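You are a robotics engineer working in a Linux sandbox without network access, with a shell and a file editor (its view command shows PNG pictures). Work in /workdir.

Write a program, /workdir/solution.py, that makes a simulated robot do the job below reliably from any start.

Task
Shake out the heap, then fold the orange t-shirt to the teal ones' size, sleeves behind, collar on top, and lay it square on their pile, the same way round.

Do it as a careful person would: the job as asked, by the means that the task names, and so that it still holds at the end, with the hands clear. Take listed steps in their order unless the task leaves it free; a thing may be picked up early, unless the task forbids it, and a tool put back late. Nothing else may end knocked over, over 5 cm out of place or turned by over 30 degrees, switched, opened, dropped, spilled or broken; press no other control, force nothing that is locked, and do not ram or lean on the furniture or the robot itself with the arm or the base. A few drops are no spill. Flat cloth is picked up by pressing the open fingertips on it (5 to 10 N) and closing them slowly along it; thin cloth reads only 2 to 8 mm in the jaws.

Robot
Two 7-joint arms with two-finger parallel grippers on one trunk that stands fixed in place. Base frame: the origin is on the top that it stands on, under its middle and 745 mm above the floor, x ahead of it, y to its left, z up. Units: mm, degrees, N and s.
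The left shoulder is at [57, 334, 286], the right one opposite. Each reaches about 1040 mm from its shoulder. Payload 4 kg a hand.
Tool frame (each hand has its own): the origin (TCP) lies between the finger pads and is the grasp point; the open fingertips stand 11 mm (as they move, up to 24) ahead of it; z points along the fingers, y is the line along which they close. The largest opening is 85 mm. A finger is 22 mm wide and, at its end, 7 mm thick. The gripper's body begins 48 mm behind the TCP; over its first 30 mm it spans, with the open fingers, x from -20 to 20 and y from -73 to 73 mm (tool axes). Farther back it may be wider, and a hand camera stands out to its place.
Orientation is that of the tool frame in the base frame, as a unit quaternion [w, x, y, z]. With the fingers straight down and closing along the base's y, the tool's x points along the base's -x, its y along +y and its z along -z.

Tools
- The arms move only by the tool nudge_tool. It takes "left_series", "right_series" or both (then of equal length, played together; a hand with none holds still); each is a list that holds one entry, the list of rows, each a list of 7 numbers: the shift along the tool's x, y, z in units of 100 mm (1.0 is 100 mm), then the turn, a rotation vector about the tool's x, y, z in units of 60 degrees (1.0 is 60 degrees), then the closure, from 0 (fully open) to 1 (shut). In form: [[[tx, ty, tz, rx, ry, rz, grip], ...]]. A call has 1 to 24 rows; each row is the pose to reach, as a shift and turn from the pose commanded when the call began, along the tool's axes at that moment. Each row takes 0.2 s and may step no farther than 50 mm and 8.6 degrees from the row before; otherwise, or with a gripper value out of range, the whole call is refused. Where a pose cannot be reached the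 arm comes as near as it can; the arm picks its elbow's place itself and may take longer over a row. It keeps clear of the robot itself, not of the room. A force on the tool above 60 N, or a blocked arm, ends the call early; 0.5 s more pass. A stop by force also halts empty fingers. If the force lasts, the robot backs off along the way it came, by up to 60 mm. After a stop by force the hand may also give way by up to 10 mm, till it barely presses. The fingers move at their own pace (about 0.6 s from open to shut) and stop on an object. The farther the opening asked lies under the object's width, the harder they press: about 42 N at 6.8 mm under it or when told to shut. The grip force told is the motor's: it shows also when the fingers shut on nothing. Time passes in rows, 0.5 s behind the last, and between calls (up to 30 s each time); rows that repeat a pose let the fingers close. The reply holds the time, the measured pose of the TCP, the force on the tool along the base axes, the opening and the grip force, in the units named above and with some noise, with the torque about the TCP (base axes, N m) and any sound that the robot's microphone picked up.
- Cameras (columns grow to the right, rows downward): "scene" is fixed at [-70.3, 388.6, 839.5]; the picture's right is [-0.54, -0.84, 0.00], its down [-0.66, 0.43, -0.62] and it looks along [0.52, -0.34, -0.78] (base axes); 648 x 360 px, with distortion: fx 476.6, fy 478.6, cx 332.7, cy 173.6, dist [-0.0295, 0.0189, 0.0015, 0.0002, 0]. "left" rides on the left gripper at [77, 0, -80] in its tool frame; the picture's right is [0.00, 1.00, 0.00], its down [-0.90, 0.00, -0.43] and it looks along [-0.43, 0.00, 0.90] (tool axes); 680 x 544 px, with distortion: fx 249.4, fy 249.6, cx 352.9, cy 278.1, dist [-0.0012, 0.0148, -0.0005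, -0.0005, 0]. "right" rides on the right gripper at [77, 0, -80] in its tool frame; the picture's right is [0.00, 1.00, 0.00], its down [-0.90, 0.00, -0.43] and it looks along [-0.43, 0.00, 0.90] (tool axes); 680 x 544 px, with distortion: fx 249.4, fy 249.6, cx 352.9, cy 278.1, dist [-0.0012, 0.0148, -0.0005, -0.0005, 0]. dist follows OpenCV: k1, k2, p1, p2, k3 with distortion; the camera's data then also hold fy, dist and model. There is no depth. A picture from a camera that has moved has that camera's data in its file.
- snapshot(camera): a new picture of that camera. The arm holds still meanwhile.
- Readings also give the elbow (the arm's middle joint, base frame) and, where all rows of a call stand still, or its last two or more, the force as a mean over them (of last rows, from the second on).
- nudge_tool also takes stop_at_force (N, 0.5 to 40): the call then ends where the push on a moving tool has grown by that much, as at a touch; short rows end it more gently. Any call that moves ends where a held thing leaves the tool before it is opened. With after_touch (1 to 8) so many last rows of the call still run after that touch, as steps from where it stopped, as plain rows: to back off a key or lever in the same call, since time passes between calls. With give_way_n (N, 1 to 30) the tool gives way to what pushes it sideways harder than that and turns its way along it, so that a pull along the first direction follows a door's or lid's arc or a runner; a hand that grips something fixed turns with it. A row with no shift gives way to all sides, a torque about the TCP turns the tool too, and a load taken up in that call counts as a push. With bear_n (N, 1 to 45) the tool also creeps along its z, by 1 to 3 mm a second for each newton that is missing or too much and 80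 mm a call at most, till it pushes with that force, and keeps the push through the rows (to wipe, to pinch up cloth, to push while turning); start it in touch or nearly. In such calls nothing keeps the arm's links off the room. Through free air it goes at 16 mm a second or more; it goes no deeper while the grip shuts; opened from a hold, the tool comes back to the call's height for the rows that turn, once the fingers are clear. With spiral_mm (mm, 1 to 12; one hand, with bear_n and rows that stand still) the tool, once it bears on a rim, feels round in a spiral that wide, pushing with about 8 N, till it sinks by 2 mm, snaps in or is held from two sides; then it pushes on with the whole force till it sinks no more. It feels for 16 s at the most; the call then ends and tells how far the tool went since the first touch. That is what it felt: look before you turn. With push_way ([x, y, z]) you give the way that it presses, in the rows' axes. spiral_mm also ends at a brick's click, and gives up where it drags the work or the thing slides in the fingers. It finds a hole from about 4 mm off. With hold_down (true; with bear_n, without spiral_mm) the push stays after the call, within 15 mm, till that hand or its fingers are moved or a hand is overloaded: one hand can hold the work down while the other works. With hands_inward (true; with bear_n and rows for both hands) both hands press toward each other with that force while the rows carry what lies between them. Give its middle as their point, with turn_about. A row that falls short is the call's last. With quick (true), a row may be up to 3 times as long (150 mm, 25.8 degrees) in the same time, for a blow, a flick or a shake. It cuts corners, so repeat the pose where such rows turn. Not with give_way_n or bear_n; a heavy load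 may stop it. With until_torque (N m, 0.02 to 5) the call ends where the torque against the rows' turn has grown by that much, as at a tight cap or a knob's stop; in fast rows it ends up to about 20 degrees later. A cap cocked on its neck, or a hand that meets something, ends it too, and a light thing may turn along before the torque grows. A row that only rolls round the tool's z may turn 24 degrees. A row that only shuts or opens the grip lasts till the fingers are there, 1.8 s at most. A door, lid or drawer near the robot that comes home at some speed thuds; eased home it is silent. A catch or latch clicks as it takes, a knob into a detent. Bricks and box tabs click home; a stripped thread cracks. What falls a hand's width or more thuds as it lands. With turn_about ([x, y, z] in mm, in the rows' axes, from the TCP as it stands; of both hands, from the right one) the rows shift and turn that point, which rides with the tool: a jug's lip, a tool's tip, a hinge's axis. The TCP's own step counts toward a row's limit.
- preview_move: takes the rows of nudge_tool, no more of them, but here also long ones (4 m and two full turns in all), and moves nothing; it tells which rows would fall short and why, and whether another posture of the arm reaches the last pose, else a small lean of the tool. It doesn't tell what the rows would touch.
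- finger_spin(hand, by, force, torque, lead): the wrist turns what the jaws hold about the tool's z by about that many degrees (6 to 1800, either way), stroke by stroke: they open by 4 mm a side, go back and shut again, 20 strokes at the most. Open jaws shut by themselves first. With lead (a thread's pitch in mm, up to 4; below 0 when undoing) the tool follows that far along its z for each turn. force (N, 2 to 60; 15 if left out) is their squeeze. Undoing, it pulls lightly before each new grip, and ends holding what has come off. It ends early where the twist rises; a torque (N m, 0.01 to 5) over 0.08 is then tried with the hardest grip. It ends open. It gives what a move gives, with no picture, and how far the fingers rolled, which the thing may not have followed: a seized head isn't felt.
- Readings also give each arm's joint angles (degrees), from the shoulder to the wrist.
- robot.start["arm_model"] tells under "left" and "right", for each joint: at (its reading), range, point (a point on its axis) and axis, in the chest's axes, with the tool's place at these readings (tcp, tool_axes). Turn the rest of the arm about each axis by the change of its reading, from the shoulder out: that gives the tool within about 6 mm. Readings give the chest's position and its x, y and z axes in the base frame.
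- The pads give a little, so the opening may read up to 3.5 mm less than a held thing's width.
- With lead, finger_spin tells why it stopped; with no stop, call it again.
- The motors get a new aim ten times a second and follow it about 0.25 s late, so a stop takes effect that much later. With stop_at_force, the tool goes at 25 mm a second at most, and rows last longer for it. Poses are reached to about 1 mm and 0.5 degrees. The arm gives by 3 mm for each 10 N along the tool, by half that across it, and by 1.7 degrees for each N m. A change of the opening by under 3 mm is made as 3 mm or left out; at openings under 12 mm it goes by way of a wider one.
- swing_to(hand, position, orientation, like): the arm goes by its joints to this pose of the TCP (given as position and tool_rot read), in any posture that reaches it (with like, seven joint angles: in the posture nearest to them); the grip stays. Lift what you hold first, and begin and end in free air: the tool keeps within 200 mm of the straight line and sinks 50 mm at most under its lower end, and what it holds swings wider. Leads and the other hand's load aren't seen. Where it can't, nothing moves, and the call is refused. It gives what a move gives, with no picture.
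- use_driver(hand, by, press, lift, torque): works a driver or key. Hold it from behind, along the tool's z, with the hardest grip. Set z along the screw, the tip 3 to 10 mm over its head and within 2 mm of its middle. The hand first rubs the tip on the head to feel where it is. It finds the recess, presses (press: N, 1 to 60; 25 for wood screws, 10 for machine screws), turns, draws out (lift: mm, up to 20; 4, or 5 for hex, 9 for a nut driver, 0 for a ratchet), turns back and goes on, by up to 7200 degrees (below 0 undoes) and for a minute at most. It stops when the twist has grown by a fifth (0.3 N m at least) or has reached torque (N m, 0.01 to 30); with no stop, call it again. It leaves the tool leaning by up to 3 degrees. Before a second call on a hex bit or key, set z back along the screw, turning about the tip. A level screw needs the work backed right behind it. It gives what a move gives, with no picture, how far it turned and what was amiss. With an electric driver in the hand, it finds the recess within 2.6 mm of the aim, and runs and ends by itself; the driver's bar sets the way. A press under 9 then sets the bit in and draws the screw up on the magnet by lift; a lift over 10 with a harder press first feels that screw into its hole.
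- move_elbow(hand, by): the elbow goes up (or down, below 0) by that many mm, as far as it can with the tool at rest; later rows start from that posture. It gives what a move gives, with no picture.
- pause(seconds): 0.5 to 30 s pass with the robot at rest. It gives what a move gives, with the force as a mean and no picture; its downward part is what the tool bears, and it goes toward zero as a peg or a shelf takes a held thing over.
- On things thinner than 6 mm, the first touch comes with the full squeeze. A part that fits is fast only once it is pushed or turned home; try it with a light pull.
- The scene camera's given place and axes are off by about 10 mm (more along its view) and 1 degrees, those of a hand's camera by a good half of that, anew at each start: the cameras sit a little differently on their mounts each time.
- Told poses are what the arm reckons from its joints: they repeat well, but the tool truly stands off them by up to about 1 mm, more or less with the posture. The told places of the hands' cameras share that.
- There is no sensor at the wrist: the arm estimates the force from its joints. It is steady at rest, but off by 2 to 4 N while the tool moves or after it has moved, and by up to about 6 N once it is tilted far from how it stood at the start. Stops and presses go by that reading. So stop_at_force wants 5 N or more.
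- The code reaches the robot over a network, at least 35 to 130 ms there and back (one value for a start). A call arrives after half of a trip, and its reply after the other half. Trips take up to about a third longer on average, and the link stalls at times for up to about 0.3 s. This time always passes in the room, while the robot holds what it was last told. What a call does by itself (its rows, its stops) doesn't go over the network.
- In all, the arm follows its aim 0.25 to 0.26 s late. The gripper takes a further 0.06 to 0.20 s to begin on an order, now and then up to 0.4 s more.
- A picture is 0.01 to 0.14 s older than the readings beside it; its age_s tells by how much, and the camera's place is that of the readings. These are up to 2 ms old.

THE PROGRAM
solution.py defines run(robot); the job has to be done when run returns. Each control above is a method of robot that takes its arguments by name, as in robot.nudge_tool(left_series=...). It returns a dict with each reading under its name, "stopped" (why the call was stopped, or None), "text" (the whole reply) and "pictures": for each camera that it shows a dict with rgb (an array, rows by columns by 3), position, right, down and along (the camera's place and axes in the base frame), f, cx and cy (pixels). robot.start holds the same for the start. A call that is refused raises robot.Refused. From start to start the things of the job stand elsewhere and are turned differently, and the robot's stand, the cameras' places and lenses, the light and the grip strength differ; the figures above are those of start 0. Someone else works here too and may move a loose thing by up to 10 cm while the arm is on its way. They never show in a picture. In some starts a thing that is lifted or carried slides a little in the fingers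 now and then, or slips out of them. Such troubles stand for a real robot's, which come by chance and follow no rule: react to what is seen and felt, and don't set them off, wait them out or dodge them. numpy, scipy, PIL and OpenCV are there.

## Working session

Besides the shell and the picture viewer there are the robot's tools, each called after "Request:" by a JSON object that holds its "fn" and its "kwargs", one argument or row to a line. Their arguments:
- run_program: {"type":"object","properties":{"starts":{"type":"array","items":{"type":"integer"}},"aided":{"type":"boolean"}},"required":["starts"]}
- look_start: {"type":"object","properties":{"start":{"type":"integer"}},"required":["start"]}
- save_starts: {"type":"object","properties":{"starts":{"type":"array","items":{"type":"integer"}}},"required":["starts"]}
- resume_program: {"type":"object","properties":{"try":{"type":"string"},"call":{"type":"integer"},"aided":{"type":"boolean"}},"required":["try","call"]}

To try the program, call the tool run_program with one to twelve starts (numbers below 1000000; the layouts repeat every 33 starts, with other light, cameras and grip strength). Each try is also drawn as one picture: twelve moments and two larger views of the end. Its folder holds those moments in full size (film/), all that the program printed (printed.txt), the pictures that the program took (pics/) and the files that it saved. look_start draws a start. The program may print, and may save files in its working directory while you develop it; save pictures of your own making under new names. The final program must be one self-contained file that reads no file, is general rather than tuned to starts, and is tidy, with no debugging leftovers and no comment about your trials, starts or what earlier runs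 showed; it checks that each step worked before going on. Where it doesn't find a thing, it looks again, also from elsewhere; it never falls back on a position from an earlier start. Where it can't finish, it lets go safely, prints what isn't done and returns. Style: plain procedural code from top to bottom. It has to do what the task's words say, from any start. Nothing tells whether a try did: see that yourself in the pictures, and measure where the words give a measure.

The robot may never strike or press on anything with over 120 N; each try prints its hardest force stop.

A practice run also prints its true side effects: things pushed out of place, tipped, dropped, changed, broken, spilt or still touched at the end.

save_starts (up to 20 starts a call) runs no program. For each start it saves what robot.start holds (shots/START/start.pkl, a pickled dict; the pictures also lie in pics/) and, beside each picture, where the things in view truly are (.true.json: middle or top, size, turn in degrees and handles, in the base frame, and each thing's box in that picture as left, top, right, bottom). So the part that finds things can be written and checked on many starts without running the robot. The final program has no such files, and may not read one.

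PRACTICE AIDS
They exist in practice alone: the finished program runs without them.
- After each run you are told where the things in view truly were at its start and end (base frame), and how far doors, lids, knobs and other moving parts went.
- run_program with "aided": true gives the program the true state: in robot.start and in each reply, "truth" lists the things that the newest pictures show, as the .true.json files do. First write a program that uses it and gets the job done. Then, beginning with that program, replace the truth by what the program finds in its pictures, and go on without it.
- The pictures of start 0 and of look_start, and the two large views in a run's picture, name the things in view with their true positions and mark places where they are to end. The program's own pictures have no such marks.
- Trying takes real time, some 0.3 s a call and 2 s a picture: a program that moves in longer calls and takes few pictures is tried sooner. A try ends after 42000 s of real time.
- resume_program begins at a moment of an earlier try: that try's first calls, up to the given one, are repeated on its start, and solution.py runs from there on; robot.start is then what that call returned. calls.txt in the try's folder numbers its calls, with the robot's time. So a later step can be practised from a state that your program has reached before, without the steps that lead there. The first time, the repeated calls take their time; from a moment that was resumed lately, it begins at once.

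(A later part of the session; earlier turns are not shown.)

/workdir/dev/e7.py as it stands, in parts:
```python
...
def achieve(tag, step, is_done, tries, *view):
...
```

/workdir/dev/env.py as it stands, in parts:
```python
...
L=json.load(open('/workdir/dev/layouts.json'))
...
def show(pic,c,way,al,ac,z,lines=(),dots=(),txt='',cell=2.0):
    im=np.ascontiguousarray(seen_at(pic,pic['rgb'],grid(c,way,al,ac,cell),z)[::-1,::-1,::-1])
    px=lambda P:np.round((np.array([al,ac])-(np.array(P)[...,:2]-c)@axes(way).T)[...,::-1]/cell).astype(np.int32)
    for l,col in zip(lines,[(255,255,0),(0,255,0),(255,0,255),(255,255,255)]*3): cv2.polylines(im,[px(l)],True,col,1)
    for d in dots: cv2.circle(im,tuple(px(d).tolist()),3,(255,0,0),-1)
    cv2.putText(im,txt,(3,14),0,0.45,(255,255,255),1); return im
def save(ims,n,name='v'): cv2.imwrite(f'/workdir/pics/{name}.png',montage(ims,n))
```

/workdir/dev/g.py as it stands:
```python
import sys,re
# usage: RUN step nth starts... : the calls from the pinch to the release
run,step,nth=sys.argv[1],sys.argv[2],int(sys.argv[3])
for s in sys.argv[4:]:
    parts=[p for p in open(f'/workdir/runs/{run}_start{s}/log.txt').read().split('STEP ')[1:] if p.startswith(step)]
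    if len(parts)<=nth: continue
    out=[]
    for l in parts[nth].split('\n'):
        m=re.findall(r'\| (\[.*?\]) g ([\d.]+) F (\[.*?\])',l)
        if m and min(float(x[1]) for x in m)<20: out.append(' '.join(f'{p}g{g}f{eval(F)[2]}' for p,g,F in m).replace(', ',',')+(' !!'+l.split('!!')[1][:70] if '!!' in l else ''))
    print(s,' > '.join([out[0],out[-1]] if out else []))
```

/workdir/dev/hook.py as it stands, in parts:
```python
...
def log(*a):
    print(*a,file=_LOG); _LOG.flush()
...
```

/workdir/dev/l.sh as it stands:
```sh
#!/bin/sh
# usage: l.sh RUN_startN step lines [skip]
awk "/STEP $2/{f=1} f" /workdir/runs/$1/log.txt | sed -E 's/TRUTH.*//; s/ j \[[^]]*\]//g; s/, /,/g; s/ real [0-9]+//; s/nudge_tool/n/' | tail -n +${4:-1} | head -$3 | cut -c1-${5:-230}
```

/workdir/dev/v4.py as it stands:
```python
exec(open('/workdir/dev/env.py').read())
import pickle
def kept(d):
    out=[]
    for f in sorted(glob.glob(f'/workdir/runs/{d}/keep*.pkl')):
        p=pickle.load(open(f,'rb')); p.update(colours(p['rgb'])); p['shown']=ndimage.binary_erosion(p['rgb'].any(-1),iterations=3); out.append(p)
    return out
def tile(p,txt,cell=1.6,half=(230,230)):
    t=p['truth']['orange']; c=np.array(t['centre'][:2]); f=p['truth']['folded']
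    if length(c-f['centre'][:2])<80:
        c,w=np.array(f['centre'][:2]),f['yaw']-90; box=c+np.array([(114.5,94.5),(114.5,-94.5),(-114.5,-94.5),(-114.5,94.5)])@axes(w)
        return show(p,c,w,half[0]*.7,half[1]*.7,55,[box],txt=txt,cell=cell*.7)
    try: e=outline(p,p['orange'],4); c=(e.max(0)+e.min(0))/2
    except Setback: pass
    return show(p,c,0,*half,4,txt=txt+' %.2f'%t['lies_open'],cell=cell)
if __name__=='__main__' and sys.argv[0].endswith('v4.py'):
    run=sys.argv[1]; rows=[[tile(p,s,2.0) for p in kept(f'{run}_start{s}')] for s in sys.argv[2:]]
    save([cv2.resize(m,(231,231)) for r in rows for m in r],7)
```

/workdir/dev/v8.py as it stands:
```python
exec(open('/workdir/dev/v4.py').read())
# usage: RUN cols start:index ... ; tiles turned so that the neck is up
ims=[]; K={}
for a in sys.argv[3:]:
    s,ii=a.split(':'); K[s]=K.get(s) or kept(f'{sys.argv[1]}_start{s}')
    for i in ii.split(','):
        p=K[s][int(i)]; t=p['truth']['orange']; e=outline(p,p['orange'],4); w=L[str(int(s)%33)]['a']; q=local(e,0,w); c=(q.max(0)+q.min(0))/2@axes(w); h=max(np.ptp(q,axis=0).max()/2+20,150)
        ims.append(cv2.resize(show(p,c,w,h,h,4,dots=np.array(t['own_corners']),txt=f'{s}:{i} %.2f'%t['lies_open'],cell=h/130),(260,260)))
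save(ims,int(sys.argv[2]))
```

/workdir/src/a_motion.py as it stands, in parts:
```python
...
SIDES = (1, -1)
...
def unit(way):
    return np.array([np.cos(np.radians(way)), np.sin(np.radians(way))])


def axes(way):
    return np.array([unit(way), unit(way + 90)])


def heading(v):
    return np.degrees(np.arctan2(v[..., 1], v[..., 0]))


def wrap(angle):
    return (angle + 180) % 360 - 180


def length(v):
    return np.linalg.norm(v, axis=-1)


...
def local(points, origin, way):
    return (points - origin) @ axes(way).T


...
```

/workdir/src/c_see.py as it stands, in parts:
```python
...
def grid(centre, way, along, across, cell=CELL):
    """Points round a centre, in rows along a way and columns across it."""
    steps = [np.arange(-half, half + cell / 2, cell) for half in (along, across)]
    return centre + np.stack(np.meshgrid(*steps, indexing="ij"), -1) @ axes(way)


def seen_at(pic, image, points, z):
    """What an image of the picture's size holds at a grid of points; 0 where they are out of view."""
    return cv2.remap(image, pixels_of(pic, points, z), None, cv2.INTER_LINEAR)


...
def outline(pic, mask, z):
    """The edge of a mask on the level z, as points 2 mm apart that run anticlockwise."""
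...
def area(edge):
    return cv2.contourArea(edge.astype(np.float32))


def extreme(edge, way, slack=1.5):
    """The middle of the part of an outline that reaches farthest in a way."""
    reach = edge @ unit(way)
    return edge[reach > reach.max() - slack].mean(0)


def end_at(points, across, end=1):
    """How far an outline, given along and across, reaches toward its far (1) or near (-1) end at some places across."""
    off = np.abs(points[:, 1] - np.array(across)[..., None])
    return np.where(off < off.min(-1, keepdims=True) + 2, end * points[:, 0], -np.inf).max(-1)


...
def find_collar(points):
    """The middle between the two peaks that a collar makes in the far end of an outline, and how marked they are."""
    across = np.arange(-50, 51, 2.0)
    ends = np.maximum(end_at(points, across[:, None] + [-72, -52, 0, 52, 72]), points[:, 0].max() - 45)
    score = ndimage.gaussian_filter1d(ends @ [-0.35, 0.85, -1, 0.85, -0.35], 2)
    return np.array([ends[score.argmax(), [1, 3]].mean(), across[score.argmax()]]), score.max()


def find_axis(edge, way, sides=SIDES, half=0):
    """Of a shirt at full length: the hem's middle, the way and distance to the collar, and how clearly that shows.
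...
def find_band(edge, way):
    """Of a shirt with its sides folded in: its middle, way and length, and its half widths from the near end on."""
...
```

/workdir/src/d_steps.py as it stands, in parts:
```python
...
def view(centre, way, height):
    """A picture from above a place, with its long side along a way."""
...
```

```bash
cd /workdir
cat > dev/h1.py <<'E'
exec(open('/workdir/dev/v4.py').read())
ims=[]
for s in "99 101 121 114 116 131 107 109 112 117 119 120".split():
    p=kept(f'012_start{s}')[0]; t=p['truth']['orange']; c=np.array(t['own_corners'])[2:,:2]; o,w=c.mean(0),heading(c[0]-c[1])-90
    edge=outline(p,p['orange'],8); a0=L[str(int(s)%33)]['a']
    across = max(a0 + np.arange(25, 205), key=lambda a: np.ptp(edge @ unit(a)))
    for _ in range(5):
        ends = np.array([extreme(edge, across + turn, 22) for turn in (0, 180)]); across = heading(ends[0] - ends[1])
    new=np.array([extreme(edge, across-90 + sd*110, 12) for sd in SIDES])
    def feet(e,inset):
        ww=heading(e[0]-e[1])-90; g=e-np.outer(SIDES,unit(ww+90))*inset
        return g,[x+np.array([(22,11),(22,-11),(-22,-11),(-22,11)])@axes(ww) for x in g]
    g0,f0=feet(ends,11); g1,f1=feet(new,10)
    print(s,local(g0,o,w).round().tolist(),local(g1,o,w).round().tolist())
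    ims.append(show(p,o+30*unit(w),w,125,140,6,[f0[0],f1[0],f0[1],f1[1]],dots=c,txt=s,cell=.8))
save(ims[:8],4)
E
OMP_NUM_THREADS=1 python3 dev/h1.py
```

```text
99 [[-1.0, 101.0], [48.0, -98.0]] [[-10.0, 101.0], [31.0, -101.0]]
101 [[-2.0, 100.0], [42.0, -98.0]] [[-11.0, 100.0], [23.0, -102.0]]
121 [[-2.0, 95.0], [43.0, -96.0]] [[-13.0, 94.0], [24.0, -100.0]]
114 [[-1.0, 103.0], [46.0, -96.0]] [[-10.0, 102.0], [30.0, -99.0]]
116 [[-2.0, 98.0], [46.0, -99.0]] [[-13.0, 94.0], [34.0, -102.0]]
131 [[-3.0, 102.0], [49.0, -100.0]] [[-13.0, 99.0], [31.0, -104.0]]
107 [[-2.0, 102.0], [48.0, -100.0]] [[-10.0, 102.0], [32.0, -103.0]]
109 [[-2.0, 102.0], [46.0, -98.0]] [[-10.0, 102.0], [33.0, -100.0]]
112 [[-1.0, 100.0], [47.0, -99.0]] [[-11.0, 99.0], [29.0, -102.0]]
117 [[-2.0, 100.0], [46.0, -100.0]] [[-12.0, 99.0], [31.0, -104.0]]
119 [[-2.0, 100.0], [46.0, -100.0]] [[-10.0, 100.0], [30.0, -103.0]]
120 [[-3.0, 102.0], [45.0, -100.0]] [[-12.0, 101.0], [25.0, -103.0]]
```

View /workdir/pics/v.png

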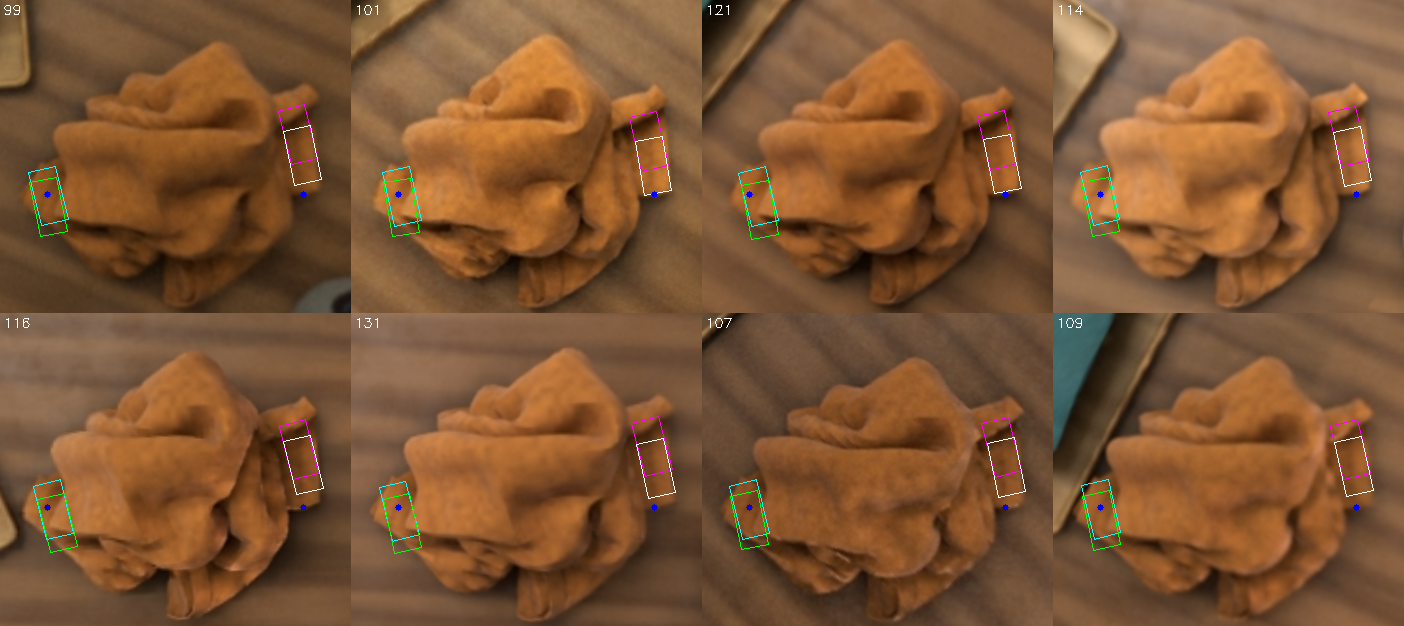

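```bash
cd /workdir && cat > dev/h2.py <<'E'
exec(open('/workdir/dev/v4.py').read())
def release(s,step):
    part=[p for p in open(f'/workdir/runs/012_start{s}/log.txt').read().split('STEP ')[1:] if p.startswith(step)][0]; out=[]
    for l in part.split('\n'):
        m=re.findall(r'\| (\[.*?\]) g ([\d.]+)',l)
        if m and float(m[0][1])<20: out.append(np.array([eval(x[0]) for x in m])[:,:2])
    q=out[-1]; return q.mean(0),heading(q[0]-q[1])-90,length(out[2][0]-out[2][1])
ims=[]
for s in "99 101 121 116 131 107 109 112 117 119 120".split():
    K=kept(f'012_start{s}'); p=K[1]; o,w,span=release(s,'shake'); e=local(outline(p,p['orange'],5),o,w); c=local(np.array(p['truth']['orange']['own_corners'])[:2,:2],o,w)
    cs=np.array([extreme(e,sd*135) for sd in SIDES])
    p2=K[2]; o2,w2,_=release(s,'flat'); e2=local(outline(p2,p2['orange'],5),o2,w2); A=area(p['pile']['edge'])
    print(s,'span %.0f far %.0f'%(span,e[:,0].max()),cs.round().astype(int).tolist(),'tuck',length(cs-c).round().astype(int),'hem %.0f area %.2f'%(length(cs[0]-cs[1]),area(e)/A),'| flat %.0f..%.0f area %.2f'%(e2[:,0].min(),e2[:,0].max(),area(e2)/A),'pile',p['pile']['half'].round(),p['pile']['top'],round(A))
    ims.append(show(p,o-80*unit(w),w,170,250,5,dots=p['truth']['orange']['own_corners'],txt=s,cell=2))
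save(ims,6)
E
OMP_NUM_THREADS=1 python3 dev/h2.py
```

```text
99 span 399 far 54 [[-212, 154], [-225, -147]] tuck [305 302] hem 302 area 2.41 | flat -32..408 area 3.83 pile [109.  90.] 41.0 36221
101 span 396 far 43 [[-140, 158], [-195, -118]] tuck [282 286] hem 281 area 1.80 | flat -29..395 area 3.68 pile [109.  91.] 39.0 35930
121 span 347 far 54 [[-168, 130], [-187, -134]] tuck [272 278] hem 265 area 2.02 | flat -27..388 area 3.49 pile [108.  90.] 28.0 35551
116 span 388 far 42 [[-156, 138], [-216, -113]] tuck [262 294] hem 259 area 1.98 | flat -22..388 area 3.26 pile [109.  91.] 40.0 36160
131 span 421 far 61 [[-141, 211], [-239, -76]] tuck [305 306] hem 303 area 2.22 | flat -36..406 area 3.72 pile [109.  91.] 45.0 36495
107 span 428 far 62 [[-155, 190], [-225, -88]] tuck [290 293] hem 287 area 2.39 | flat -31..410 area 3.79 pile [109.  91.] 46.0 36105
109 span 393 far 26 [[-143, 170], [-207, -108]] tuck [286 290] hem 286 area 1.87 | flat -35..403 area 3.71 pile [111.  91.] 40.0 36572
112 span 438 far 62 [[-139, 202], [-229, -81]] tuck [302 301] hem 297 area 2.30 | flat -30..404 area 3.61 pile [110.  92.] 40.0 36501
117 span 423 far 39 [[-155, 181], [-223, -82]] tuck [270 281] hem 272 area 2.08 | flat -30..390 area 3.66 pile [109.  89.] 42.0 35881
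119 span 394 far 52 [[-157, 164], [-202, -108]] tuck [268 281] hem 276 area 1.93 | flat -32..392 area 3.44 pile [112.  92.] 41.0 37647
120 span 420 far 59 [[-210, 145], [-224, -150]] tuck [300 289] hem 295 area 2.51 | flat -31..407 area 3.76 pile [110.  91.] 43.0 36960
```

View /workdir/pics/v.png

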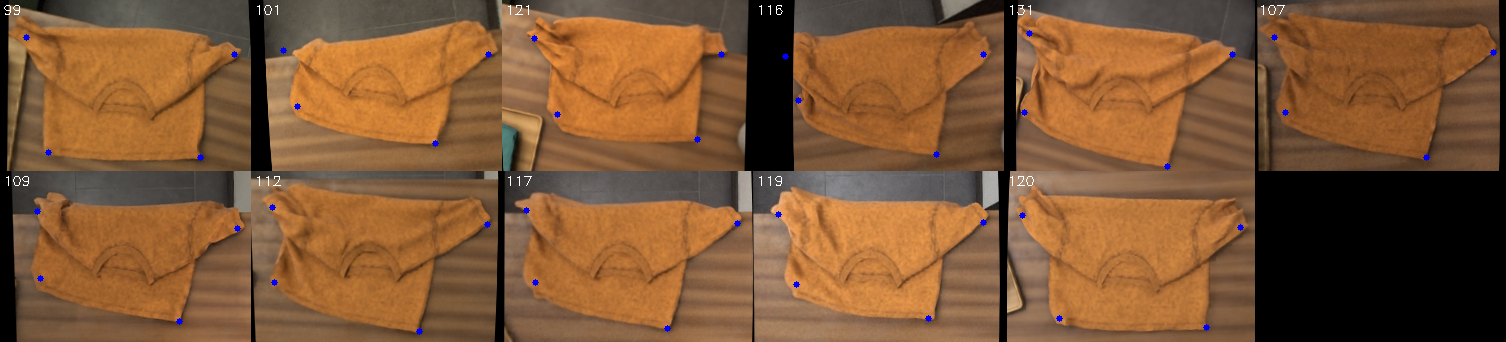

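```bash
cd /workdir
cat > dev/h3.py <<'E'
exec(open('/workdir/dev/v4.py').read())
ims=[]
def neckline(p,c,w,z):
    g=grid(c-70*unit(w),w,70,14,1); sh=np.log(seen_at(p,p['rgb'][...,0].astype(np.float32),g,z).mean(1)+1)[::-1]
    r=ndimage.grey_closing(sh,13)-sh
    return r[42:76].max().round(3),42+r[42:76].argmax(),r[85:130].max().round(3)
for s in "99 131 109 117 119 107 112 120 101".split():
    K=kept(f'012_start{s}'); ip=-2 if s in('99','131','101') else -1; p=K[ip-1]; t=p['truth']['orange']; e=outline(p,p['orange'],15); a=L[str(int(s)%33)]['a']
    c,w,tall,h=find_band(e,a); q=local(e,c,w); hh=h[:,0].mean()-20
    p2=K[ip]; e2=outline(p2,p2['orange'],60); c2,w2,tall2,h2=find_band(e2,p2['pile']['way']); col,sc=find_collar(local(e2,c2,w2+180))
    p3=K[2]; e3=outline(p3,p3['orange'],5); hem,w3,t3,_=find_axis(e3,a)
    print(s,'fold',end_at(q,[hh,0,-hh],-1).round(),'neck',local(np.array(t['neck'][:2]),c,w).round(),'collar',find_collar(q)[0].round(),round(find_collar(q)[1]),'| skew %.1f'%wrap(w2-p2['pile']['way']),col.round(),round(sc),'front',*neckline(p2,c2+col@axes(w2+180),w2+180,60),'back',*neckline(p3,hem+t3*unit(w3),w3,5))
    if s in "99 131 109 117 119": ims.append(show(p,c,w,135,125,15,dots=t['own_corners']+[t['neck']],txt=s,cell=1))
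save(ims,5)
E
OMP_NUM_THREADS=1 python3 dev/h3.py
```

```text
99 fold [105. 104.  99.] neck [101.  -1.] collar [102.  14.] 10 | skew -2.8 [107.  -8.] 13 front 0.079 53 0.024 back 0.019 64 0.021
131 fold [106. 109.  97.] neck [94. -8.] collar [104.  34.] 14 | skew -2.1 [110.   0.] 14 front 0.161 42 0.013 back 0.024 68 0.023
109 fold [108. 107. 103.] neck [99.  4.] collar [105.   2.] 21 | skew 2.4 [114.  -8.] 19 front 0.077 47 0.017 back 0.044 67 0.022
117 fold [106. 105. 102.] neck [96.  1.] collar [102.   2.] 16 | skew -3.7 [100. -22.] 19 front 0.064 45 0.023 back 0.027 66 0.012
119 fold [105. 108. 107.] neck [ 90. -15.] collar [100. -10.] 15 | skew 1.6 [112.   0.] 17 front 0.093 45 0.019 back 0.009 75 0.015
107 fold [ 93.  99. 104.] neck [-101.    3.] collar [114. -34.] 2 | skew 0.2 [113.  -2.] 11 front 0.072 55 0.017 back 0.036 68 0.018
112 fold [ 94. 111. 105.] neck [-116.  -11.] collar [115. -28.] 14 | skew -0.5 [112.   4.] 17 front 0.105 59 0.018 back 0.021 67 0.015
120 fold [113. 112. 105.] neck [-113.   -6.] collar [122.  32.] 13 | skew 0.6 [124.   4.] 11 front 0.141 46 0.018 back 0.017 63 0.024
101 fold [119. 112.  86.] neck [76. 51.] collar [104.  30.] 21 | skew 1.4 [101.  28.] 22 front 0.045 43 0.016 back 0.017 52 0.014
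```

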